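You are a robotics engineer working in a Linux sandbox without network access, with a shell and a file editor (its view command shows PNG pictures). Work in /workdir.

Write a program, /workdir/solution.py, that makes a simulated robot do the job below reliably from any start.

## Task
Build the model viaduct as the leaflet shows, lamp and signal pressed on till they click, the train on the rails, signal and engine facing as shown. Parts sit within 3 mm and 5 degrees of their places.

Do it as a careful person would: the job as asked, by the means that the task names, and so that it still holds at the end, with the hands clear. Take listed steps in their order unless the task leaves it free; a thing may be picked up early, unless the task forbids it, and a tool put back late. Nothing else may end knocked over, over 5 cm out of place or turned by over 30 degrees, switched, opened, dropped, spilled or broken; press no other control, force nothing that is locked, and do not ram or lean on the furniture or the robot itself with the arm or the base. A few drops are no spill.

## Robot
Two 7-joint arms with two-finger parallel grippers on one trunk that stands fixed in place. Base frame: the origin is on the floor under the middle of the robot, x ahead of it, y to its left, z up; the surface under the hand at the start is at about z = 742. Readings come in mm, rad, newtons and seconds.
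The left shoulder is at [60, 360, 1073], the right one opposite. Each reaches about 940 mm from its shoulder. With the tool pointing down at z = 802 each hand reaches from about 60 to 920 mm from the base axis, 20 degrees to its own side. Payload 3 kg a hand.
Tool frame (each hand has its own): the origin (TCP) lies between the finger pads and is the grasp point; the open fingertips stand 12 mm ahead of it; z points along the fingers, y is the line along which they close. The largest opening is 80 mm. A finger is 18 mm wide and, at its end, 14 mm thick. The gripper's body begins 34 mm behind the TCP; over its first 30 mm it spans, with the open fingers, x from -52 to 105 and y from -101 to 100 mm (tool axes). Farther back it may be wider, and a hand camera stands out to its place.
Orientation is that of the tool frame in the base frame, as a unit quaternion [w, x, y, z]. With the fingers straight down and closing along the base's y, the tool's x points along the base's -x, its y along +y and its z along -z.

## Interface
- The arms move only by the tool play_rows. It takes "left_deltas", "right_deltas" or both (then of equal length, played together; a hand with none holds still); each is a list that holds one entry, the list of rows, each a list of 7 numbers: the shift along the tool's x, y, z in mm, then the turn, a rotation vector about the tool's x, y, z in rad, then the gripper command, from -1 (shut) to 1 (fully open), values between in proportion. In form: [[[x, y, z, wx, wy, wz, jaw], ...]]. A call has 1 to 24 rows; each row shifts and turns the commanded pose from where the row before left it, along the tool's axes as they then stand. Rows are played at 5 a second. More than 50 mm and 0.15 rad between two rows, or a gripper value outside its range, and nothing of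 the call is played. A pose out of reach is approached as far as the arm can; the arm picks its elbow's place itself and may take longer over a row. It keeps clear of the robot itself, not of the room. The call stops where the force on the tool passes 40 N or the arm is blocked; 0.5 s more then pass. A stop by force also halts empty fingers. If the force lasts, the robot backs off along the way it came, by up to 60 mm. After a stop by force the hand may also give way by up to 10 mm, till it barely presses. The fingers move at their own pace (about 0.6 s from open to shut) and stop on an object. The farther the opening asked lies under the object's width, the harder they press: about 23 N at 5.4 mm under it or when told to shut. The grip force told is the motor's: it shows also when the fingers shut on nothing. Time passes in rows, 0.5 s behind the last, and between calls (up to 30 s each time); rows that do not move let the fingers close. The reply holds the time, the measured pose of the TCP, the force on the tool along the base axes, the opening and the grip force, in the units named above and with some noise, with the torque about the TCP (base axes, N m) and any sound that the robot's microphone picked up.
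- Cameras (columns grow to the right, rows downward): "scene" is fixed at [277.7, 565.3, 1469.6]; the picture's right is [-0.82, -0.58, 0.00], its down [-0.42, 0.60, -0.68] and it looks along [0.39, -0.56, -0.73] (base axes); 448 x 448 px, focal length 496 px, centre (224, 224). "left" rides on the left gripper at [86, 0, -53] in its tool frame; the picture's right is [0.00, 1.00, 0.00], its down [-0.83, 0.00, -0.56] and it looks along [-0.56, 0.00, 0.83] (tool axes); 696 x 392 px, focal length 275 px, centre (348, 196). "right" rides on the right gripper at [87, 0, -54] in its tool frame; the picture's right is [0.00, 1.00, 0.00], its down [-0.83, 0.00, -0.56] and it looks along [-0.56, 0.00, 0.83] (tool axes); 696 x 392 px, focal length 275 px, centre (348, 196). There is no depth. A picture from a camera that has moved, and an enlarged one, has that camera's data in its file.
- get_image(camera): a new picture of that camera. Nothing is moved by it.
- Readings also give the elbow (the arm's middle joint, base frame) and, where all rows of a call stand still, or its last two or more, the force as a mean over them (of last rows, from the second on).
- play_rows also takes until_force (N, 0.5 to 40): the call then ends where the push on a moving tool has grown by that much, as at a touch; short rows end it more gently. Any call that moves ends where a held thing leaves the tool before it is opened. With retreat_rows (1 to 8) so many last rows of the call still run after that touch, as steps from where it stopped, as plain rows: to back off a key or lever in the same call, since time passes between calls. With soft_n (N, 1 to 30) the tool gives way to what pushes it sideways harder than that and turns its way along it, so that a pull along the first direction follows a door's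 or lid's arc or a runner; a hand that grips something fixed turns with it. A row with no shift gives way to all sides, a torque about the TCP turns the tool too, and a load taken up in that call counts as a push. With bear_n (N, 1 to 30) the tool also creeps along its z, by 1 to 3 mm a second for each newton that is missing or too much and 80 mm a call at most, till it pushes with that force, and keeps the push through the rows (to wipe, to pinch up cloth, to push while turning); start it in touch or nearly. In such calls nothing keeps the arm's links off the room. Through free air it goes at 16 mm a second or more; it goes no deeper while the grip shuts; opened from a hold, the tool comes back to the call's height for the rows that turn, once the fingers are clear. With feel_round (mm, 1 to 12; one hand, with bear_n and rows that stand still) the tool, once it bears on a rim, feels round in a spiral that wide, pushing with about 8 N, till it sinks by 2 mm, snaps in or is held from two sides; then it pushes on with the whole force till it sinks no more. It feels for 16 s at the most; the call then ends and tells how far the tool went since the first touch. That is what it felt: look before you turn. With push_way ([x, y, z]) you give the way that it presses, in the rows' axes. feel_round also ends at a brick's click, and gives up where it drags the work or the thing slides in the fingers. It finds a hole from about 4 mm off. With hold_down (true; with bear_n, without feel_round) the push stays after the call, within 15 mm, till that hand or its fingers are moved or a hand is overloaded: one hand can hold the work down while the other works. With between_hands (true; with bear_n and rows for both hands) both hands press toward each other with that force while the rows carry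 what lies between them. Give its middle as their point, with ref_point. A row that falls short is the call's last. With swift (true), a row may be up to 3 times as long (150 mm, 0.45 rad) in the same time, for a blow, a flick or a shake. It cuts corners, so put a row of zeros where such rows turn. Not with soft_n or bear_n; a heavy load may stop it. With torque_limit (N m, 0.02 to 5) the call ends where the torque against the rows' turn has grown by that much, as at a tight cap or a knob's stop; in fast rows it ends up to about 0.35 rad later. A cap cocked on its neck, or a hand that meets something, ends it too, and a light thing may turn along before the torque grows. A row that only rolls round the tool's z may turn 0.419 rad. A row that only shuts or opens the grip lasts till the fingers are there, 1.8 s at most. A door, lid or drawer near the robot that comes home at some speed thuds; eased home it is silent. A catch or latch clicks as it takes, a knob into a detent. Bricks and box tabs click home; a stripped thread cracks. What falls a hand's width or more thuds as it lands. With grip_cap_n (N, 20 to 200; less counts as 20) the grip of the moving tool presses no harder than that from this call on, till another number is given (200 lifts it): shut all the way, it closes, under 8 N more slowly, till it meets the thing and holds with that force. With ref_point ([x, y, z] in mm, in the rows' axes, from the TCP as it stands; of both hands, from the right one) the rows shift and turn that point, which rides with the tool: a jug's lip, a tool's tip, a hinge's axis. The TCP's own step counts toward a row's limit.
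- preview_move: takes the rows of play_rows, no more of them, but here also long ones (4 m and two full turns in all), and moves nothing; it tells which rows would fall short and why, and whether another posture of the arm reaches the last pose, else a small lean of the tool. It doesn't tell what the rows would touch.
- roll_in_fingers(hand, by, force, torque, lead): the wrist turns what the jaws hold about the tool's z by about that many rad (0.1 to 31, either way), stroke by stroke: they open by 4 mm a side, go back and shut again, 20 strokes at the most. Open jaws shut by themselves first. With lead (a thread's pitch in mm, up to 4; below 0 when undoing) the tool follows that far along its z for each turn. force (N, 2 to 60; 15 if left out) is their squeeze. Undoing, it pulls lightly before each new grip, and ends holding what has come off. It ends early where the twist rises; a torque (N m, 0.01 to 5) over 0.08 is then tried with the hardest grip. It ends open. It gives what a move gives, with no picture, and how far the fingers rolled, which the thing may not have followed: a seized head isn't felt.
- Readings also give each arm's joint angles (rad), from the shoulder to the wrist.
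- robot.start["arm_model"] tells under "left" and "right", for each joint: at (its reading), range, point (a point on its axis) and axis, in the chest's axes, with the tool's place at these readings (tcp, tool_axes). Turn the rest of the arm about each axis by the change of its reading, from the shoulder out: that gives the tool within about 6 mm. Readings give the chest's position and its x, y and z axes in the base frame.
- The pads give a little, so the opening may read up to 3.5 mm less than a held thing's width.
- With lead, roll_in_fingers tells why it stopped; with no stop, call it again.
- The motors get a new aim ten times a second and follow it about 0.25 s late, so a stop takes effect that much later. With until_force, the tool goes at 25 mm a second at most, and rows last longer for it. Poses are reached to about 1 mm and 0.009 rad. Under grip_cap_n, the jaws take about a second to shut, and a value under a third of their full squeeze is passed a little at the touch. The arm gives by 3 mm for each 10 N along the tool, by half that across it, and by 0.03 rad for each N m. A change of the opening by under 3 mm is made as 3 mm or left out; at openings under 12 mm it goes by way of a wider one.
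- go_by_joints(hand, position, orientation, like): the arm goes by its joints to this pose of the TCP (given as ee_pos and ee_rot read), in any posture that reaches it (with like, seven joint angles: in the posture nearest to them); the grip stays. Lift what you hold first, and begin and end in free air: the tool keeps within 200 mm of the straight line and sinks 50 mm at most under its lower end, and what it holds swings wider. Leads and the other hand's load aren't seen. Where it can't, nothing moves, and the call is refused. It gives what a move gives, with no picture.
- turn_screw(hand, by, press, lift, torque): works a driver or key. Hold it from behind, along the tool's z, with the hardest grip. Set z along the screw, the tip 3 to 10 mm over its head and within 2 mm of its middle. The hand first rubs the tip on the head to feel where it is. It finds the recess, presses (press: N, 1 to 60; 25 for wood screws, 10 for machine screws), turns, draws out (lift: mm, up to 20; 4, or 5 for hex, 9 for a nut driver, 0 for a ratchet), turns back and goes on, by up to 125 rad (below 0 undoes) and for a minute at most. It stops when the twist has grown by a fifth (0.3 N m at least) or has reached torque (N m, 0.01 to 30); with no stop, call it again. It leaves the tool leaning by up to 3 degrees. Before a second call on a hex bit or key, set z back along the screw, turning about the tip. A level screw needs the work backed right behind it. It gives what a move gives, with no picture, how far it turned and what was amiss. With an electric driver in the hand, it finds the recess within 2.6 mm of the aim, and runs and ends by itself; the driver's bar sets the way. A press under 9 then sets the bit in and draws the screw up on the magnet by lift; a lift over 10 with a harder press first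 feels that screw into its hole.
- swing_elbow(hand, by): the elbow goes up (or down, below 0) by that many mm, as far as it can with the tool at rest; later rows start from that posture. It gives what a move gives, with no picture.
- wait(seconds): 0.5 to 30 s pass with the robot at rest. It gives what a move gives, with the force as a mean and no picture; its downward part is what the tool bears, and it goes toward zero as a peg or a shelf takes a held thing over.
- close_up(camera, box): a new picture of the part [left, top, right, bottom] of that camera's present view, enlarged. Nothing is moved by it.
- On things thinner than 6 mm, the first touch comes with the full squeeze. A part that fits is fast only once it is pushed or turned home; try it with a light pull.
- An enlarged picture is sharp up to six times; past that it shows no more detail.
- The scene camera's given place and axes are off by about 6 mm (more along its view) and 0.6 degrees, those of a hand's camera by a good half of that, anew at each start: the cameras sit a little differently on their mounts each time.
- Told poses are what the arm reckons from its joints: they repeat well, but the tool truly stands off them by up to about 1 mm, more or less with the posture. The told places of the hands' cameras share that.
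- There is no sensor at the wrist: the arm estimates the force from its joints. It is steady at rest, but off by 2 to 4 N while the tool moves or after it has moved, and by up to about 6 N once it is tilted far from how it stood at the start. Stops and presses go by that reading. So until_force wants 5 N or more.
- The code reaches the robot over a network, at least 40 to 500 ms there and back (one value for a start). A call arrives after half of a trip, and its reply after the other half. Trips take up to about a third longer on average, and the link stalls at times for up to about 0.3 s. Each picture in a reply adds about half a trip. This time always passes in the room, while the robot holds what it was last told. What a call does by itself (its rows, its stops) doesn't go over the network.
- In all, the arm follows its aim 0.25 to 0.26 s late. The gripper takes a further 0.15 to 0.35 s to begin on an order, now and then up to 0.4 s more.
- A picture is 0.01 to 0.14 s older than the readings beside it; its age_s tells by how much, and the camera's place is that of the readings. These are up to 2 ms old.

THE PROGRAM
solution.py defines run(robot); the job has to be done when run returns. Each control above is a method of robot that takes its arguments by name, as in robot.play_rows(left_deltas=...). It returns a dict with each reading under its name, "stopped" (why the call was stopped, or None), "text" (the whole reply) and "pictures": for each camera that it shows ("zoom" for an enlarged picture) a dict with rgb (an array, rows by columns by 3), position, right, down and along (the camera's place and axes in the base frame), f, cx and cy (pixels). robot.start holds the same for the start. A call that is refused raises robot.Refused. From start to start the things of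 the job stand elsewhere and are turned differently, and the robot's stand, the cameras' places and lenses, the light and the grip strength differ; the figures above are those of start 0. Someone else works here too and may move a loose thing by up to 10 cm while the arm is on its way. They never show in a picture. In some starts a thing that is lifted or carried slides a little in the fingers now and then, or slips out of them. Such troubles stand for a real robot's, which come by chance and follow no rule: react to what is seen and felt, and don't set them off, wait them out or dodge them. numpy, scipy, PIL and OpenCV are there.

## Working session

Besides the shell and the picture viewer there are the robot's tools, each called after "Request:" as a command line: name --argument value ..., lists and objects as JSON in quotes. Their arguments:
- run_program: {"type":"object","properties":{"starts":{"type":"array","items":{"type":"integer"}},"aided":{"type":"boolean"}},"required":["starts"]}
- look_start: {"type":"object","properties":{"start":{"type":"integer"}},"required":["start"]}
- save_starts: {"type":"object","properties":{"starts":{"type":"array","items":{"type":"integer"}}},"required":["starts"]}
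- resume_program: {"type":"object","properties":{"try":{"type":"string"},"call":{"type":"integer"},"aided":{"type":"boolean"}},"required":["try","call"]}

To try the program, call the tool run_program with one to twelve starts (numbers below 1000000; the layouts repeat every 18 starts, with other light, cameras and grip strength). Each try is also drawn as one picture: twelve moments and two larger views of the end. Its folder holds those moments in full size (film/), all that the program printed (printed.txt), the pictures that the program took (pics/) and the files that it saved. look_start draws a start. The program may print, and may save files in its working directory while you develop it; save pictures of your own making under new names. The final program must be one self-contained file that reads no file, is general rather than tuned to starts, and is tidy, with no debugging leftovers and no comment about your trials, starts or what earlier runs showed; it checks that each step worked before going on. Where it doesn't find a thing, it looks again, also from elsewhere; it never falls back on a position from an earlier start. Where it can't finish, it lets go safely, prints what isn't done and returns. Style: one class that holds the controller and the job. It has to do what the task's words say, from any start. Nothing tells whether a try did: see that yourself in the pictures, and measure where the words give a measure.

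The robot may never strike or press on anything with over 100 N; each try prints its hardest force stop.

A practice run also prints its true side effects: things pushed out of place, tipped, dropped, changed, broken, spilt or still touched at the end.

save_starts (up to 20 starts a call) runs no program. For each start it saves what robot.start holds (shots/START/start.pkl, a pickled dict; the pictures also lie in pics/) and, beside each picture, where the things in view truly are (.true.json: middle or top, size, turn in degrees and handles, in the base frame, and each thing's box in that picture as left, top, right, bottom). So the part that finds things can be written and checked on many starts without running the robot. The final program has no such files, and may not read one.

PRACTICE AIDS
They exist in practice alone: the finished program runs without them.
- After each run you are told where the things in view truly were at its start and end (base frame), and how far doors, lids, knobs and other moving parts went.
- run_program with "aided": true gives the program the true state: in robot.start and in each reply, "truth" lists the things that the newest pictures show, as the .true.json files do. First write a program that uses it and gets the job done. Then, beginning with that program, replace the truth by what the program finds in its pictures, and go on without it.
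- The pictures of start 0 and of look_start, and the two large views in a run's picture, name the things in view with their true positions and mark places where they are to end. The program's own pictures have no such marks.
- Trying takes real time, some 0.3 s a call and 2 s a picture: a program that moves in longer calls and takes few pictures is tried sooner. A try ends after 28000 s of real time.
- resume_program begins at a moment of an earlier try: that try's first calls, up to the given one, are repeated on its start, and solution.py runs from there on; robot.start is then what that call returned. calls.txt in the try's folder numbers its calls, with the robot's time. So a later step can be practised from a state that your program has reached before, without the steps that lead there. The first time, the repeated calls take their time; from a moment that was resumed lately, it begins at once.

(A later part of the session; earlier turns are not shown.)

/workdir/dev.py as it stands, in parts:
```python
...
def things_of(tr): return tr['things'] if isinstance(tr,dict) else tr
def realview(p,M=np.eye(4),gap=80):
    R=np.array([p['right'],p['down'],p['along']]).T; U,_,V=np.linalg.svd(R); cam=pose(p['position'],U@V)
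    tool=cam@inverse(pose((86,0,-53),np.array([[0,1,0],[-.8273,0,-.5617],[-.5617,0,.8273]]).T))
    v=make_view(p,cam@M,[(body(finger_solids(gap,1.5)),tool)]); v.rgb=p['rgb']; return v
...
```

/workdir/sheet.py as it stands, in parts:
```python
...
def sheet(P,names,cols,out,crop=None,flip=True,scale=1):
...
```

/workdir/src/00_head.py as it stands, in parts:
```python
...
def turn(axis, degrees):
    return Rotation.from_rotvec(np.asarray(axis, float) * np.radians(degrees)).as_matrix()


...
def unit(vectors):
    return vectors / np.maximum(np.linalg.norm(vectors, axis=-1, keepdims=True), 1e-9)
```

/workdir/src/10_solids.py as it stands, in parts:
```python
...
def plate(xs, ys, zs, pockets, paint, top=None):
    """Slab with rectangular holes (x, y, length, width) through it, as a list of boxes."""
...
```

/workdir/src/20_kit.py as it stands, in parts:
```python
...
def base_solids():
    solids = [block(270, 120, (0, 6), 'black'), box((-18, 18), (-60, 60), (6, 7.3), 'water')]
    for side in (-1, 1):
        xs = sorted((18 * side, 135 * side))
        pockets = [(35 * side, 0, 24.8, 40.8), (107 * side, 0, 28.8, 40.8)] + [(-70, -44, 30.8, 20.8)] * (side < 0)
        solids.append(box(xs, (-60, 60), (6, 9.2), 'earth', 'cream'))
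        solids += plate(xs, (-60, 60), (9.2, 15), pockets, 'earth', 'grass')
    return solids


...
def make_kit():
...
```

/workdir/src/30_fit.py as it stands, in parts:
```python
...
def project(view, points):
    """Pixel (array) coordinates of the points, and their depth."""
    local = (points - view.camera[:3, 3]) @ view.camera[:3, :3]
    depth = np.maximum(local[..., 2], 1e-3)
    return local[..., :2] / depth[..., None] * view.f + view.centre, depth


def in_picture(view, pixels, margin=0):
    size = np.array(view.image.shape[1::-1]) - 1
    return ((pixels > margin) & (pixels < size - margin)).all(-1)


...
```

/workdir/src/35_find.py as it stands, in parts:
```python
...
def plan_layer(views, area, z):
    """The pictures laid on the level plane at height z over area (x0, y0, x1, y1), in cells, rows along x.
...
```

```bash
cd /workdir; cat dev.py d7.py lib0.py sheet.py d5.py; cat solution.py | tail -80
```

```text
import pickle,sys,json,time,glob,os
for f in sorted(glob.glob('/workdir/src/*.py')): exec(compile(open(f).read(),f,'exec'))
from PIL import Image
from sheet import sheet
np.set_printoptions(legacy='1.25',suppress=True,precision=2,linewidth=170)
def mkview(p,fix=np.eye(4)):
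    R=np.array([p['right'],p['down'],p['along']]).T; U,_,V=np.linalg.svd(R)
    return SimpleNamespace(camera=pose(p['position'],U@V)@fix,f=p['f'],centre=np.array([p['cx'],p['cy']])-.5,rgb=p['rgb'],
        image=np.log(p['rgb'].astype(np.float32)+25),blockers=[])
def overlay(v,form,T,others=(),img=None,col=(0,255,255)):
    img=v.rgb.copy() if img is None else img
    t=trace_edges(v,form,T,list(others),1,0.3)
    if t is None: return img
    P=apply(T,form.edges.points[t.index]);H=form.edges.half[t.index]@T[:3,:3].T*0.6
    for a,b in zip(project(v,P-H)[0],project(v,P+H)[0]):
        cv2.line(img,tuple(np.rint(a*16).astype(int)),tuple(np.rint(b*16).astype(int)),col,1,cv2.LINE_AA,4)
    return img
NAMES={'scenic river base':'base','tall brick abutment':'abutment','brick pier':'pier','long brick parapet':'parapet','brick arch':'arch','viaduct deck':'deck','railway track':'track','model steam engine':'engine','model coal wagon':'wagon','model lineside hut':'hut','model lamp post':'lamp','model railway signal':'signal'}
def things_of(tr): return tr['things'] if isinstance(tr,dict) else tr
def realview(p,M=np.eye(4),gap=80):
    R=np.array([p['right'],p['down'],p['along']]).T; U,_,V=np.linalg.svd(R); cam=pose(p['position'],U@V)
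    tool=cam@inverse(pose((86,0,-53),np.array([[0,1,0],[-.8273,0,-.5617],[-.5617,0,.8273]]).T))
    v=make_view(p,cam@M,[(body(finger_solids(gap,1.5)),tool)]); v.rgb=p['rgb']; return v
def yawof(T): return np.degrees(np.arctan2(T[1,0],T[0,0]))
from dev import *
K=make_kit(); cal=pickle.load(open('cal.pkl','rb'))[0]
if len(sys.argv)<2:
  for k,f in K.items(): print(k,[inverse(r)[:3,2].round(2).tolist() for r in f.rests])
COUNT=dict(base=1,leaflet=2,deck=1,track=1,arch=3,abutment=2,pier=2,parapet=2,engine=1,wagon=1,signal=1,lamp=1,hut=1)
for s in map(int,sys.argv[1:] or [0]):
    P=pickle.load(open(f'runs/007_start{s}/pics.pkl','rb')); t0=time.time()
    views=[realview(P[f's_{h}{i}'],cal[s,h]) for h in('left','right') for i in range(6)]
    area=(400,-560,1040,560); layer=cache(partial(plan_layer,views,area)); known=[]; tr=things_of(P['start']['truth']); out=[]
    for name,n in COUNT.items():
        k=K[name]; rests=[r for r in k.rests if (abs(r[2,2])<.5 if name in('lamp','signal') else r[2,2]>.9)]
        if name=='leaflet': rests=[np.eye(4)]
        res=search(views,layer,area,k,rests,known,count=n+3); got=[]
        for sc,T in res:
            if overlaps(k,T,known): continue
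            c=apply(T,k.centre); d=min([np.linalg.norm(c-t['centre']) for t in tr if NAMES.get(t['name'])==name] or [-1])
            dy=min([abs((yawof(T)-t['yaw']+180/len(k.symmetry))%(360/len(k.symmetry))-180/len(k.symmetry)) for t in tr if NAMES.get(t['name'])==name] or [-1])
            if len(got)<n: known.append((k,T)); got.append(f'{sc:.2f}'+(f'({c[:2].round()},{yawof(T):.0f})' if d<0 else f'!d={d:.0f},{dy:.0f}' if d>2.5 or(dy>3 and name!='lamp') else ''))
            else: got.append(f'| {sc:.2f}'); break
        out.append(name+' '+' '.join(got))
    print(s,round(time.time()-t0),'; '.join(out),flush=True)
import numpy as np, pickle, cv2
from scipy.spatial.transform import Rotation as Rot
from PIL import Image
def qmat(q): return Rot.from_quat([q[1],q[2],q[3],q[0]]).as_matrix()
def matq(R):
    q=Rot.from_matrix(R).as_quat(); return [float(q[3]),float(q[0]),float(q[1]),float(q[2])]
DOWN=np.diag([-1.,1,-1])
def rz(a): return Rot.from_rotvec([0,0,np.radians(a)]).as_matrix()
def ry(a): return Rot.from_rotvec([0,np.radians(a),0]).as_matrix()
def rx(a): return Rot.from_rotvec([np.radians(a),0,0]).as_matrix()
class Ex:
    def __init__(s,robot):
        s.r=robot; s.last=robot.start; s.jaw={'left':1.,'right':1.}; s.pics={}
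    def pose(s,h): return np.array(s.last[h+'_ee_pos']),qmat(s.last[h+'_ee_rot'])
    def move(s,h,p,R,jaw=None,step=40,**kw):
        p0,R0=s.pose(h); p=np.array(p,float)
        if jaw is not None: s.jaw[h]=jaw
        rv=Rot.from_matrix(R0.T@R).as_rotvec()
        n=int(max(1,np.ceil(np.linalg.norm(p-p0)/step),np.ceil(np.linalg.norm(rv)/0.14)))
        rows=[];Rc=R0
        for i in range(n):
            rows.append([*map(float,Rc.T@(p-p0)/n),*map(float,rv/n),s.jaw[h]]); Rc=Rc@Rot.from_rotvec(rv/n).as_matrix()
        for i in range(0,n,24):
            s.last=s.r.play_rows(**{h+'_deltas':[rows[i:i+24]]},**kw)
        print('move',h,p.round(1),'->',s.last[h+'_ee_pos'],s.last['stopped'],list(s.last['pictures']))
        return s.last
    def snap(s,name,h,box=None):
        r=s.r.get_image(camera=h) if box is None else s.r.close_up(camera=h,box=box)
        pic=list(r['pictures'].values())[0]; s.pics[name]=pic; 
        print(name,list(r['pictures']),pic['rgb'].shape,pic['f'],pic['cx'],pic['cy'],r.get('time'))
        return r
    def save(s): pickle.dump(s.pics,open('pics.pkl','wb'))
def proj(pic,p):
    d=np.asarray(p,float)-pic['position']
    return np.array([pic['cx']+pic['f']*(d@pic['right'])/(d@pic['along']),pic['cy']+pic['f']*(d@pic['down'])/(d@pic['along'])])
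CAMP=np.array([86.,0,-53]); CAMA=np.array([-0.5617,0,0.8273])
def lookpose(target,yaw,tilt,dist):
    # tilt: camera's angle from straight down, looking along heading yaw
    R=rz(yaw)@ry(-(tilt-34.2))@DOWN
    cam=np.array(target,float)-dist*(R@CAMA)
    return cam-R@CAMP,R
import pickle,sys,numpy as np,cv2
from PIL import Image
def sheet(P,names,cols,out,crop=None,flip=True,scale=1):
    ims=[]
    for n in names:
        a=P[n]['rgb'] if isinstance(P[n],dict) else P[n]
        a=np.ascontiguousarray(a[::-1,::-1] if flip else a).copy()
        if crop: a=np.ascontiguousarray(a[:,crop[0]:crop[1]])
        if scale!=1: a=cv2.resize(a,None,fx=scale,fy=scale,interpolation=cv2.INTER_AREA)
        cv2.putText(a,str(n),(4,14),0,0.5,(255,255,0),1)
        ims.append(a)
    while len(ims)%cols: ims.append(np.zeros_like(ims[0]))
    Image.fromarray(np.vstack([np.hstack(ims[i:i+cols]) for i in range(0,len(ims),cols)])).save(out)
from dev import *
t=time.time(); F={k:shape(globals()[k+'_solids']()) for k in NAMES.values()}; print(time.time()-t,{k:(len(f.edges.points),len(f.faces.points)) for k,f in F.items()})
data={};plans={};rows=[]
for s in (0,1,2,4,9,11,15,16):
    P=pickle.load(open(f'runs/007_start{s}/pics.pkl','rb'))
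    W=[]
    for t in things_of(P['start']['truth']):
        k=NAMES[t['name']]; R=turn(Z,t['yaw'])@(turn(Y,t['tilt']) if k=='lamp' else np.eye(3)); W.append((k,pose(np.array(t['centre'])-R@F[k].centre,R)))
    B=W[0][1]
    for h in ('left','right'):
        vs=[mkview(P[f'c_{h}{k}']) for k in range(4)]; rel=[]
        for v in vs:
            T=B; Rc=v.camera[:3,:3]
            for r in (7,3): T=slide_to_edges([v],F['base'],T,[],np.hstack([Rc.T*r,np.zeros((3,3))]),r)
            rel.append(inverse(v.camera)@snap_to_edges([v],F['base'],T,[],stiffness_of([5,5,5],[1,1,1]))[0])
        def res(x):
            M=twisted(np.eye(4),x[:6],np.zeros(3)); Bx=pose((*x[6:8],742),turn(Z,x[8]))
            return np.concatenate([np.r_[(v.camera@M@r)[:3,3]-Bx[:3,3],rotation_between(Bx,v.camera@M@r)*300] for v,r in zip(vs,rel)])
        M=twisted(np.eye(4),least_squares(res,np.r_[np.zeros(6),B[:2,3],np.degrees(np.arctan2(B[1,0],B[0,0]))]).x[:6],np.zeros(3))
        data[s,h]=M
        mats=[]
        for i in range(6):
            v=mkview(P[f's_{h}{i}'],M); bodies=[(F[k],T) for k,T in W]
            g=np.array([(x,y,742.) for x in np.arange(-130,130,6)+B[0,3] for y in np.arange(-300,300,6)+B[1,3]]); px=project(v,g)[0]; ok=in_picture(v,px,3); ok[ok]=unblocked(v,g[ok],bodies)
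            if ok.sum()<300: continue
            mat=np.median(lookup(v.image,px[ok]),0); mats.append((np.exp(mat)-25).round().astype(int).tolist())
            rows.append((s,h,i,'mat','mat',np.ones(ok.sum()),lookup(v.image,px[ok]),mat))
            for k,T in W:
                f=F[k].faces; pts=apply(T,f.points); n=f.normals@T[:3,:3].T; px=project(v,pts)[0]
                ok=in_picture(v,px,3)&((unit(v.camera[:3,3]-pts)*n).sum(1)>.3); ok[ok]=unblocked(v,pts[ok],bodies)
                for p in set(f.paints[ok]):
                    m=ok&(f.paints==p); rows.append((s,h,i,k,p,n[m,2],lookup(v.image,px[m]),mat))
        print(s,h,mats)
    # plan panel
    v=mkview(P['s_right5'] if s in(4,11) else P['s_right2'],M); plans[s]=v.rgb[::-1,::-1][:130]
pickle.dump((data,rows),open('cal.pkl','wb'))
sheet(plans,list(plans),2,'v/a.png',flip=False)
import numpy as np, pickle, cv2
from scipy.spatial.transform import Rotation as Rot
from PIL import Image
def qmat(q): return Rot.from_quat([q[1],q[2],q[3],q[0]]).as_matrix()
def matq(R):
    q=Rot.from_matrix(R).as_quat(); return [float(q[3]),float(q[0]),float(q[1]),float(q[2])]
DOWN=np.diag([-1.,1,-1])
def rz(a): return Rot.from_rotvec([0,0,np.radians(a)]).as_matrix()
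def ry(a): return Rot.from_rotvec([0,np.radians(a),0]).as_matrix()
def rx(a): return Rot.from_rotvec([np.radians(a),0,0]).as_matrix()
class Ex:
    def __init__(s,robot):
        s.r=robot; s.last=robot.start; s.jaw={'left':1.,'right':1.}; s.pics={}
    def pose(s,h): return np.array(s.last[h+'_ee_pos']),qmat(s.last[h+'_ee_rot'])
    def move(s,h,p,R,jaw=None,step=40,**kw):
        p0,R0=s.pose(h); p=np.array(p,float)
        if jaw is not None: s.jaw[h]=jaw
        rv=Rot.from_matrix(R0.T@R).as_rotvec()
        n=int(max(1,np.ceil(np.linalg.norm(p-p0)/step),np.ceil(np.linalg.norm(rv)/0.14)))
        rows=[];Rc=R0
        for i in range(n):
            rows.append([*map(float,Rc.T@(p-p0)/n),*map(float,rv/n),s.jaw[h]]); Rc=Rc@Rot.from_rotvec(rv/n).as_matrix()
        for i in range(0,n,24):
            s.last=s.r.play_rows(**{h+'_deltas':[rows[i:i+24]]},**kw)
        print('move',h,p.round(1),'->',s.last[h+'_ee_pos'],s.last['stopped'],list(s.last['pictures']))
        return s.last
    def snap(s,name,h,box=None):
        r=s.r.get_image(camera=h) if box is None else s.r.close_up(camera=h,box=box)
        pic=list(r['pictures'].values())[0]; s.pics[name]=pic; 
        print(name,list(r['pictures']),pic['rgb'].shape,pic['f'],pic['cx'],pic['cy'],r.get('time'))
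        return r
    def save(s): pickle.dump(s.pics,open('pics.pkl','wb'))
def proj(pic,p):
    d=np.asarray(p,float)-pic['position']
    return np.array([pic['cx']+pic['f']*(d@pic['right'])/(d@pic['along']),pic['cy']+pic['f']*(d@pic['down'])/(d@pic['along'])])
CAMP=np.array([86.,0,-53]); CAMA=np.array([-0.5617,0,0.8273])
def lookpose(target,yaw,tilt,dist):
    # tilt: camera's angle from straight down, looking along heading yaw
    R=rz(yaw)@ry(-(tilt-34.2))@DOWN
    cam=np.array(target,float)-dist*(R@CAMA)
    return cam-R@CAMP,R
def run(robot):
    e=Ex(robot)
    out=open('log.txt','w')
    import sys; so=sys.stdout; sys.stdout=out
    e.pics['start']=robot.start
    def look(name,h,t,yaw,tilt,dist,zoom):
        p,R=lookpose(t,yaw,tilt,dist)
        e.move(h,p,R); e.last=robot.wait(seconds=0.5)
        w,hh=348/zoom,196/zoom
        e.snap(name,h,[348-w,196-hh,348+w,196+hh] if zoom>1 else None); e.pics[name]['pose']=e.pose(h); e.pics[name]['q']=e.last[h+'_joint angles']; e.pics[name]['hand']=h
    e.move('right',[400,-450,1080],DOWN)
    base=[t for t in robot.start['truth']['things'] if 'base' in t['name']][0] if isinstance(robot.start['truth'],dict) else [t for t in robot.start['truth'] if 'base' in t['name']][0]
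    c=np.array(base['centre'])
    for h,s in (('left',1),('right',-1)):
        k=0
        for x,y in ((520,400),(760,400),(760,210),(520,210),(520,20),(760,20)):
            look(f's_{h}{k}',h,[x,y*s,742],0,12 if x<600 else 24,400,1.9); k+=1
        e.snap(f'wide_{h}',h)
        for k,(yaw,tilt,d) in enumerate(((0,34,330),(-70*s,34,300),(50*s,45,280),(-20*s,15,260))):
            look(f'c_{h}{k}',h,c,yaw,tilt,d,1.6)
        e.move(h,[400,450*s,1080],DOWN)
    e.save(); sys.stdout=so; out.close()
```

View /workdir/start0/pics/000_scene.png

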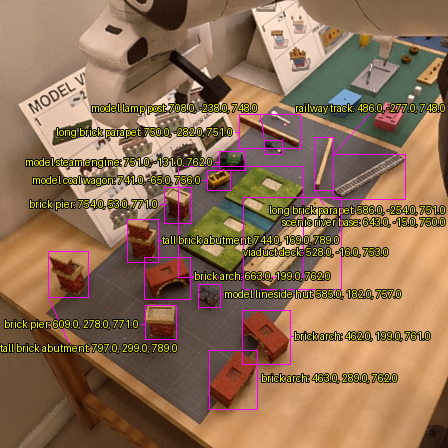

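```bash
cd /workdir; ls v runs runs/005_start0 runs/007_start0; python -c "
import pickle
P=pickle.load(open('runs/005_start0/pics.pkl','rb')); print(list(P))
P=pickle.load(open('runs/007_start0/pics.pkl','rb')); print(list(P)); print(P['start']['truth']); print([k for k in P['start']])
"
```

```text
runs:
002_start1
003_start0
004_start0
005_start0
006_start0
007_start0
007_start1
007_start11
007_start15
007_start16
007_start2
007_start4
007_start9

runs/005_start0:
calls.txt
film
film.png
pics
pics.pkl
printed.txt
solution.py

runs/007_start0:
calls.txt
film
film.png
log.txt
pics
pics.pkl
printed.txt
solution.py

v:
a.png
b.png
c.png
scenes0.png
scenes1.png
['top', 't0', 't1', 't2', 't3', 'base_top_full', 'base_top', 'base_obl_full', 'base_obl', 'deck_top_full', 'deck_top', 'deck_obl_full', 'deck_obl', 'deck_end_full', 'deck_end', 'abut_a_full', 'abut_a', 'abut_b_full', 'abut_b', 'abut_t_full', 'abut_t', 'pier_a_full', 'pier_a', 'pier_b_full', 'pier_b', 'pier_t_full', 'pier_t', 'arch_a_full', 'arch_a', 'arch_t_full', 'arch_t', 'hut_a_full', 'hut_a', 'hut_b_full', 'hut_b', 'hut_t_full', 'hut_t', 'eng_a_full', 'eng_a', 'eng_t_full', 'eng_t', 'eng_b_full', 'eng_b', 'wag_a_full', 'wag_a', 'wag_b_full', 'wag_b', 'lamp_t_full', 'lamp_t', 'lamp_a_full', 'lamp_a', 'lamp_b_full', 'lamp_b', 'sig_t_full', 'sig_t', 'sig_a_full', 'sig_a', 'sig_b_full', 'sig_b', 'par_a_full', 'par_a', 'trk_t_full', 'trk_t', 'trk_a_full', 'trk_a']
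['start', 's_left0', 's_left1', 's_left2', 's_left3', 's_left4', 's_left5', 'wide_left', 'c_left0', 'c_left1', 'c_left2', 'c_left3', 's_right0', 's_right1', 's_right2', 's_right3', 's_right4', 's_right5', 'wide_right', 'c_right0', 'c_right1', 'c_right2', 'c_right3']
[{'name': 'scenic river base', 'centre': [643.0, -15.0, 750.0], 'size': [270.0, 120.0, 16.0], 'yaw': -90.0, 'tilt': 0, 'foot_top_z': [742.0, 758.0]}, {'name': 'tall brick abutment', 'centre': [797.0, 299.0, 789.0], 'size': [30.0, 44.0, 94.0], 'yaw': 100.0, 'tilt': 0, 'foot_top_z': [742.0, 836.0]}, {'name': 'brick pier', 'centre': [609.0, 278.0, 771.0], 'size': [28.0, 44.0, 59.0], 'yaw': -57.0, 'tilt': 0, 'foot_top_z': [742.0, 801.0]}, {'name': 'long brick parapet', 'centre': [586.0, -254.0, 751.0], 'size': [170.0, 8.0, 18.0], 'yaw': -73.0, 'tilt': 0, 'foot_top_z': [742.0, 760.0]}, {'name': 'tall brick abutment', 'centre': [744.0, 169.0, 789.0], 'size': [30.0, 44.0, 94.0], 'yaw': 107.0, 'tilt': 0, 'foot_top_z': [742.0, 836.0]}, {'name': 'brick pier', 'centre': [754.0, 53.0, 771.0], 'size': [28.0, 44.0, 59.0], 'yaw': -85.0, 'tilt': 0, 'foot_top_z': [742.0, 801.0]}, {'name': 'long brick parapet', 'centre': [750.0, -282.0, 751.0], 'size': [170.0, 8.0, 18.0], 'yaw': -3.0, 'tilt': 0, 'foot_top_z': [742.0, 761.0]}, {'name': 'brick arch', 'centre': [463.0, 289.0, 762.0], 'size': [69.0, 36.0, 40.0], 'yaw': 89.0, 'tilt': 6, 'foot_top_z': [740.0, 783.0]}, {'name': 'brick arch', 'centre': [462.0, 199.0, 761.0], 'size': [69.0, 36.0, 40.0], 'yaw': 165.0, 'tilt': 2, 'foot_top_z': [740.0, 782.0]}, {'name': 'brick arch', 'centre': [663.0, 199.0, 762.0], 'size': [69.0, 36.0, 40.0], 'yaw': 60.0, 'tilt': 0, 'foot_top_z': [742.0, 782.0]}, {'name': 'viaduct deck', 'centre': [528.0, -16.0, 753.0], 'size': [242.0, 58.0, 22.0], 'yaw':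 -95.0, 'tilt': 0, 'foot_top_z': [742.0, 764.0]}, {'name': 'railway track', 'centre': [486.0, -277.0, 748.0], 'size': [200.0, 24.0, 12.0], 'yaw': -108.0, 'tilt': 0, 'foot_top_z': [742.0, 753.0]}, {'name': 'model steam engine', 'centre': [751.0, -131.0, 762.0], 'size': [54.0, 25.0, 39.0], 'yaw': -152.0, 'tilt': 0, 'foot_top_z': [742.0, 781.0]}, {'name': 'model coal wagon', 'centre': [741.0, -65.0, 756.0], 'size': [44.0, 24.0, 27.0], 'yaw': -110.0, 'tilt': 0, 'foot_top_z': [742.0, 769.0]}, {'name': 'model lineside hut', 'centre': [585.0, 182.0, 757.0], 'size': [30.0, 20.0, 31.0], 'yaw': 4.0, 'tilt': 0, 'foot_top_z': [742.0, 773.0]}, {'name': 'model lamp post', 'centre': [708.0, -238.0, 748.0], 'size': [15.0, 15.0, 49.0], 'yaw': 172.0, 'tilt': 94, 'foot_top_z': [739.0, 758.0]}]
['stopped', 'text', 'time', 'left_ee_pos', 'left_ee_rot', 'left_force', 'left_wrist_torque', 'left_finger_gap', 'left_finger_force', 'left_joint angles', 'left_elbow', 'right_ee_pos', 'right_ee_rot', 'right_force', 'right_wrist_torque', 'right_finger_gap', 'right_finger_force', 'right_joint angles', 'right_elbow', 'chest position', 'chest axes', 'truth', 'pictures', 'arm_model']
```

```bash
cd /workdir; python -c "
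from sheet import *
P=pickle.load(open('runs/005_start0/pics.pkl','rb'))
sheet(P,['hut_a','hut_b','hut_t','base_top','wag_a','wag_b','eng_a','eng_b'],2,'v/a.png')
P=pickle.load(open('runs/007_start0/pics.pkl','rb'))
sheet(P,['wide_left','wide_right','s_left5','s_right5'],2,'v/b.png')
"
```

```text
(no output)
```

View /workdir/v/a.png

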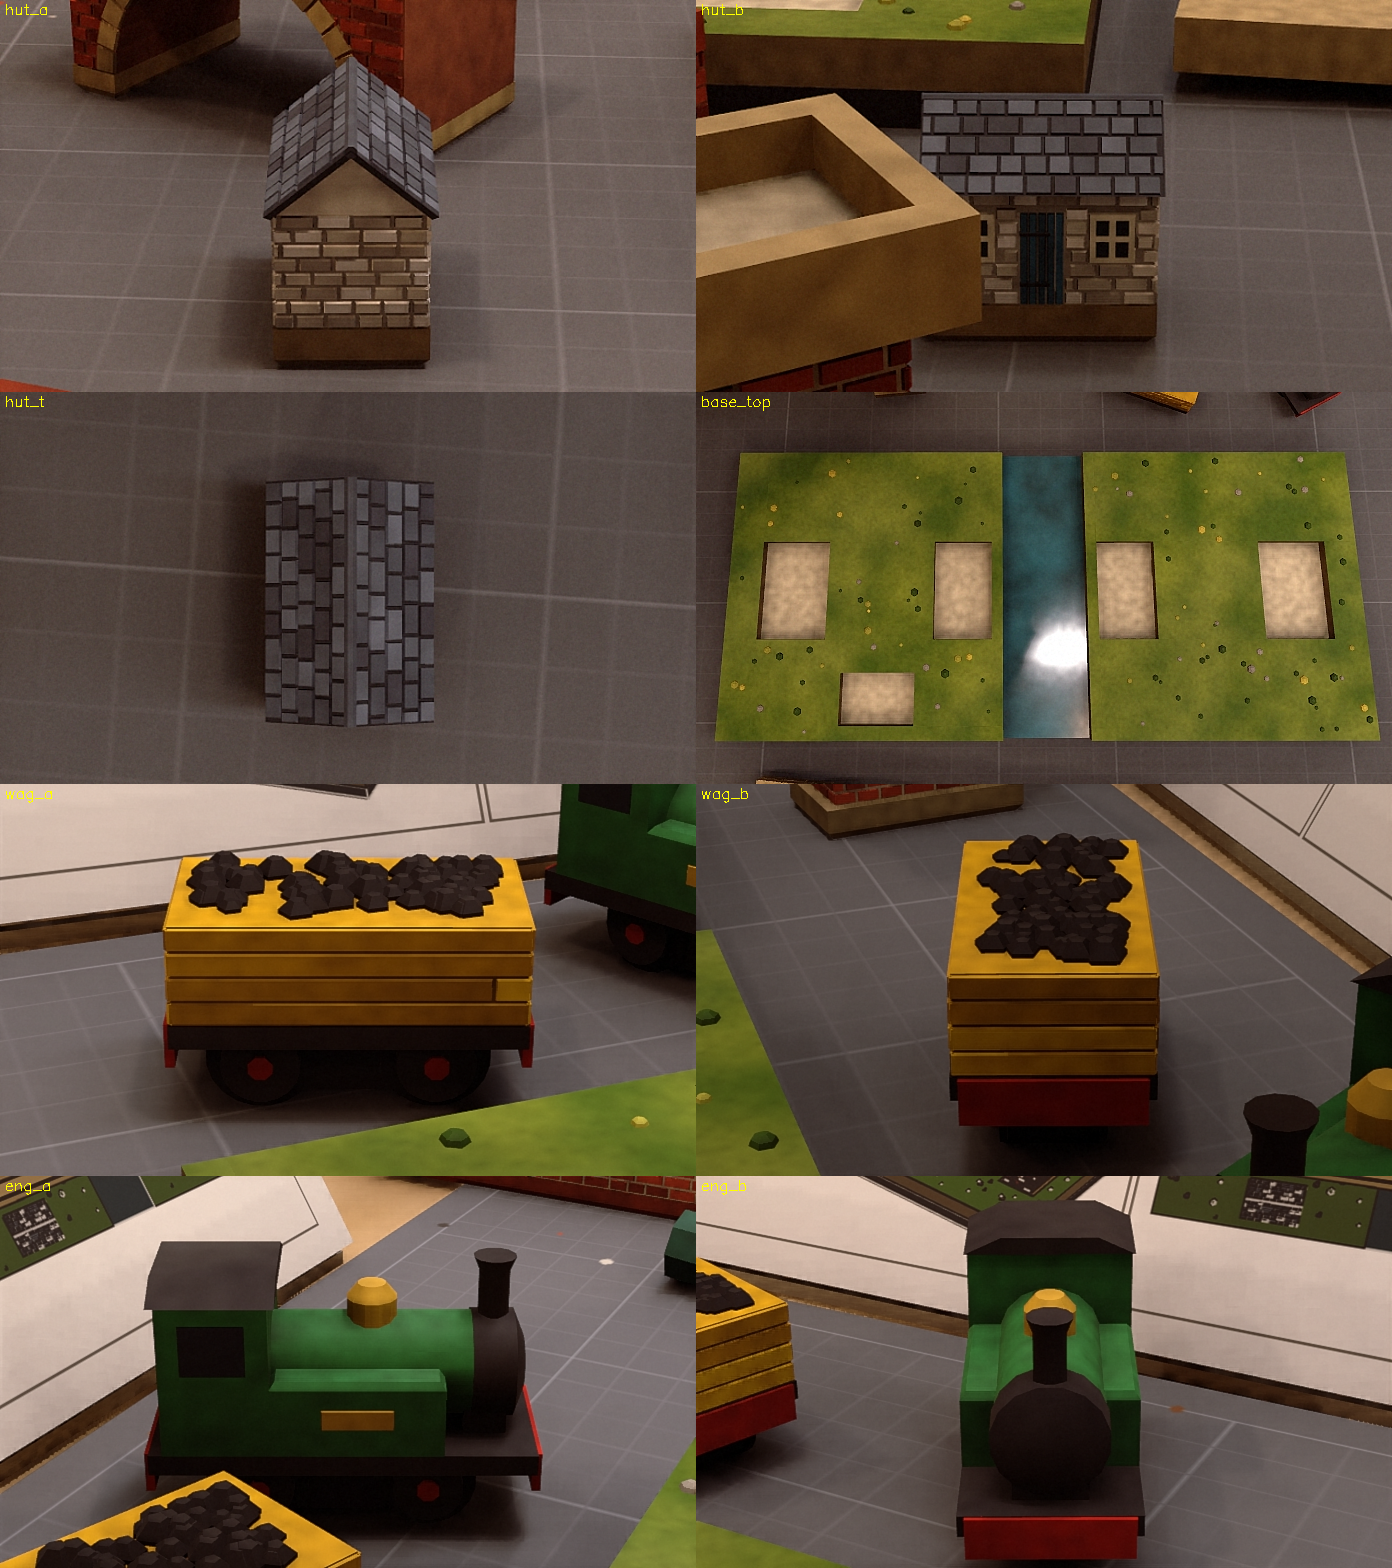

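View /workdir/v/b.png

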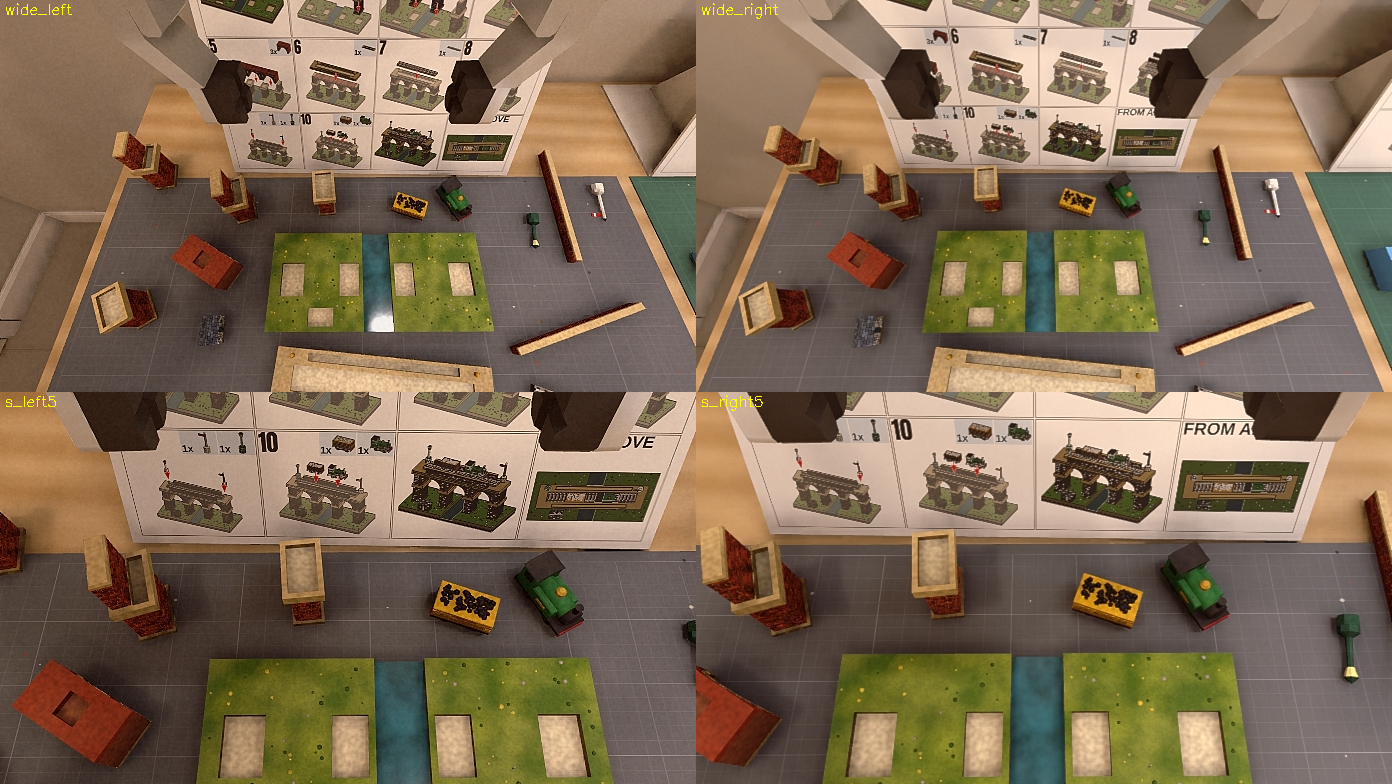

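View /workdir/v/scenes0.png

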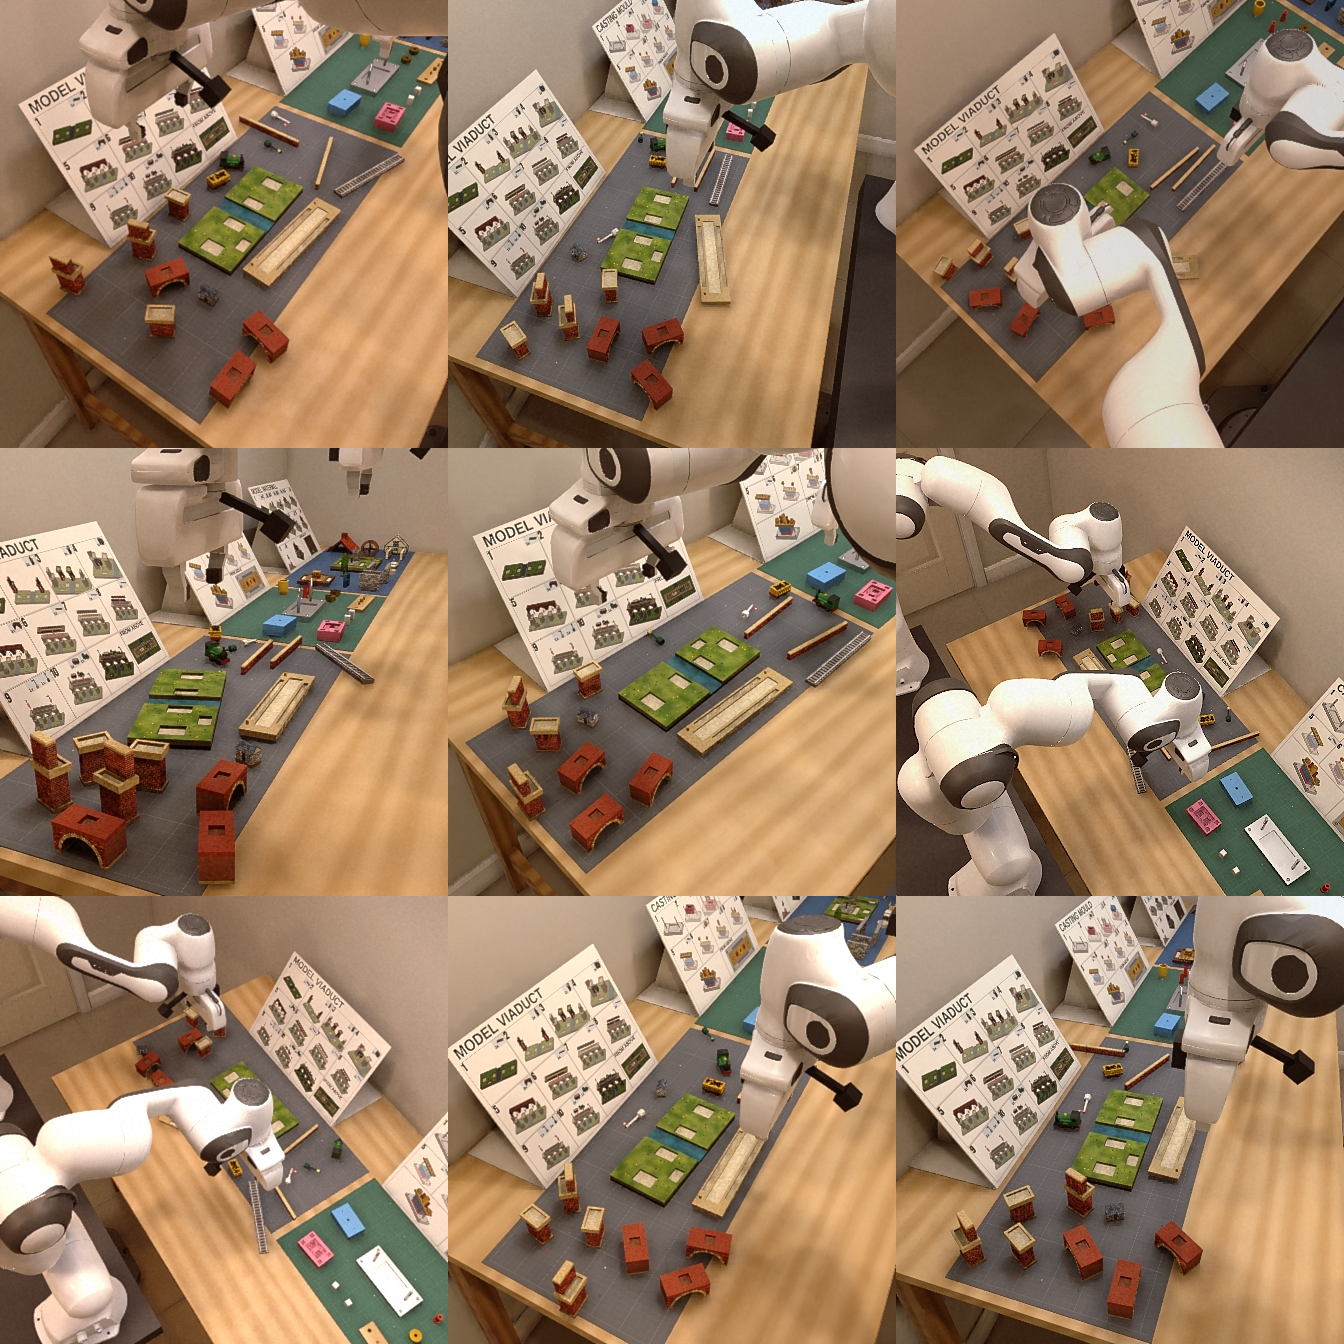

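```bash
cd /workdir; cat > d8.py <<'E'
from dev import *
cal=pickle.load(open('cal.pkl','rb'))[0]; ims={}
for s in (0,1,2,4,9,11,15,16):
    P=pickle.load(open(f'runs/007_start{s}/pics.pkl','rb'))
    views=[realview(P[f's_{h}{i}'],cal[s,h]) for h in('left','right') for i in range(6)]+[realview(P['wide_'+h],cal[s,h]) for h in ('left','right')]
    for v in views: v.colours=v.rgb.astype(np.float32)
    c,e,n=plan_layer(views,(340,-700,1060,660),742)
    ims[s]=c.astype(np.uint8)
sheet(ims,list(ims),2,'v/a.png')
E
python d8.py
```

```text
(no output)
```

View /workdir/v/a.png

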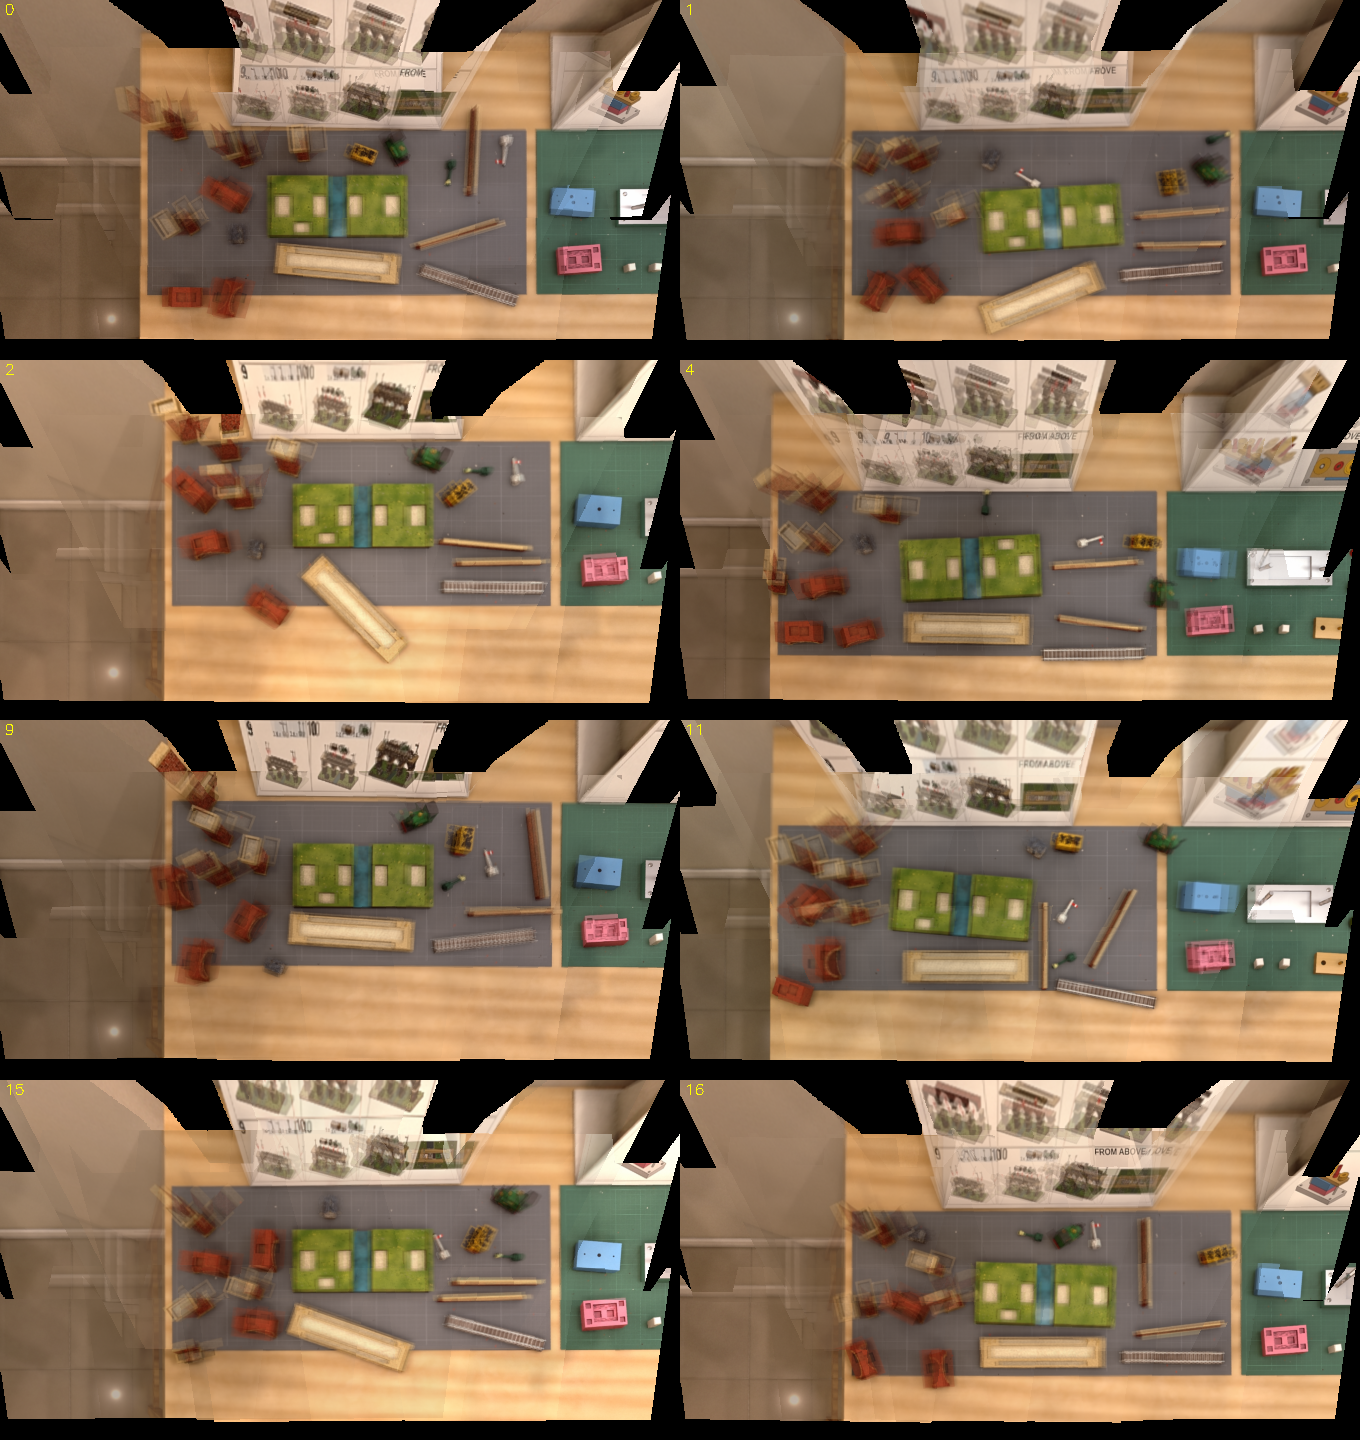

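```bash
cd /workdir; python - <<'E'
import pickle,glob,json
for s in range(18):
    t=json.load(open(glob.glob(f'shots/{s}/pics/*scene*.true.json')[0])); t=t['things'] if isinstance(t,dict) else t
    b=[x for x in t if 'base' in x['name']]
    S=pickle.load(open(f'shots/{s}/start.pkl','rb'))
    print(s,b and (b[0]['centre'],b[0]['yaw'],b[0]['foot_top_z']),[(x['name'][-6:],x['tilt']) for x in t if x['tilt']>8],S['left_ee_pos'],S['right_ee_pos'],S['chest position'])
E
python - <<'E'
import re
s=open('/workdir/src/20_kit.py').read()
s=s.replace("""        solids += plate(xs, (-60, 60), (9.2, 15), pockets, 'earth', 'grass')
    return solids""","""        solids += plate(xs, (-60, 60), (9.2, 15), pockets, 'earth', 'grass')
    return solids""")
open('/workdir/src/20_kit.py','w').write(s)
E
cat > d9.py <<'E'
from dev import *
K=make_kit(); cal=pickle.load(open('cal.pkl','rb'))[0]; ims={}
for s in (0,1,2,4,9,11,15,16):
    P=pickle.load(open(f'runs/007_start{s}/pics.pkl','rb'))
    views=[realview(P[f'{c}_{h}{i}'],cal[s,h]) for h in('left','right') for c,n in(('s',6),('c',4)) for i in range(n)]
    hut=[t for t in things_of(P['start']['truth']) if 'hut' in t['name']][0]; c=np.array(hut['centre']); R=turn(Z,hut['yaw'])
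    for side in (1,-1):
        vs=[v for v in views if in_picture(v,project(v,c)[0],20)]
        v=max(vs,key=lambda v:unit(v.camera[:3,3]-c)@R[:,1]*side)
        u,w=project(v,c)[0].astype(int); im=np.pad(v.rgb,((40,40),(40,40),(0,0)))[w:w+80,u:u+80]
        ims[f'{s} {side} {unit(v.camera[:3,3]-c)@R[:,1]*side:.1f}']=cv2.resize(im,None,fx=2.2,fy=2.2,interpolation=cv2.INTER_CUBIC)
sheet(ims,list(ims),8,'v/a.png')
E
python d9.py
```

```text
0 ([643.0, -15.0, 750.0], -90.0, [742.0, 758.0]) [('p post', 94)] [677.4, 154.4, 1075.4] [533.7, -370.2, 1004.5] [-0.1, 0.0, 1073.1]
1 ([620.0, -82.0, 750.0], -86.0, [742.0, 758.0]) [('p post', 94)] [485.0, 14.9, 1066.1] [379.2, -368.8, 1055.7] [-0.0, 0.1, 1073.1]
2 ([743.0, -65.0, 750.0], -90.0, [742.0, 758.0]) [('p post', 94)] [603.2, 129.7, 1077.3] [528.5, -304.9, 1070.3] [-0.0, 0.1, 1072.9]
3 ([671.0, -27.0, 750.0], -73.0, [742.0, 758.0]) [('p post', 94)] [552.7, 162.2, 1005.4] [460.7, -294.1, 1073.8] [-0.1, 0.1, 1072.9]
4 ([640.0, 75.0, 750.0], 93.0, [742.0, 758.0]) [('p post', 90)] [631.0, 229.7, 1034.9] [540.4, -208.7, 986.7] [0.0, -0.1, 1073.0]
5 ([643.0, -15.0, 750.0], -90.0, [742.0, 758.0]) [('p post', 94)] [615.3, 111.6, 987.1] [488.1, -389.9, 980.9] [-0.1, 0.0, 1073.3]
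6 ([707.0, -87.0, 750.0], -86.0, [742.0, 758.0]) [('p post', 94)] [613.0, 38.1, 1076.3] [495.8, -357.1, 1022.6] [-0.1, -0.0, 1073.0]
7 ([735.0, 39.0, 750.0], -94.0, [742.0, 758.0]) [('p post', 94)] [537.3, 104.1, 984.7] [441.5, -269.7, 1069.3] [-0.2, -0.1, 1072.9]
8 ([687.0, -72.0, 750.0], -88.0, [742.0, 758.0]) [('p post', 94)] [506.5, 119.6, 1032.1] [500.7, -323.9, 990.6] [-0.1, -0.1, 1073.0]
9 ([743.0, -65.0, 750.0], -90.0, [742.0, 758.0]) [('p post', 94)] [416.0, 582.5, 979.6] [485.0, -271.0, 1020.3] [-0.2, 0.0, 1072.9]
10 ([787.0, -58.0, 750.0], 83.0, [742.0, 758.0]) [('p post', 94)] [573.3, 130.2, 990.1] [583.9, -347.1, 1010.5] [0.2, 0.0, 1073.1]
11 ([685.0, 95.0, 750.0], -95.0, [742.0, 758.0]) [('p post', 94)] [487.9, 246.6, 1078.8] [566.8, -267.7, 1076.8] [0.0, 0.2, 1073.0]
12 ([735.0, 5.0, 750.0], -90.0, [742.0, 758.0]) [('utment', 90), ('p post', 94)] [616.9, 188.7, 1015.7] [543.8, -256.4, 1058.7] [-0.1, 0.0, 1072.7]
13 ([642.0, 31.0, 750.0], -93.0, [742.0, 758.0]) [('p post', 94)] [498.9, 150.5, 1034.1] [532.3, -312.4, 1066.2] [-0.1, -0.0, 1072.8]
14 ([718.0, -116.0, 750.0], -91.0, [742.0, 758.0]) [('p post', 94)] [516.1, 135.7, 1041.3] [482.9, -315.2, 1029.7] [-0.0, 0.0, 1073.1]
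15 ([693.0, -65.0, 750.0], -90.0, [742.0, 758.0]) [('p post', 94)] [684.0, 48.5, 1052.7] [489.5, -436.6, 1030.3] [0.1, 0.2, 1073.2]
16 ([628.0, -70.0, 750.0], -92.0, [742.0, 758.0]) [('p post', 94)] [512.9, 139.3, 1048.5] [497.2, -332.0, 1026.7] [0.1, -0.1, 1073.0]
17 ([661.0, -132.0, 750.0], -94.0, [742.0, 758.0]) [('p post', 94)] [483.6, 37.3, 1014.0] [430.9, -401.6, 1041.8] [-0.0, 0.1, 1073.0]
```

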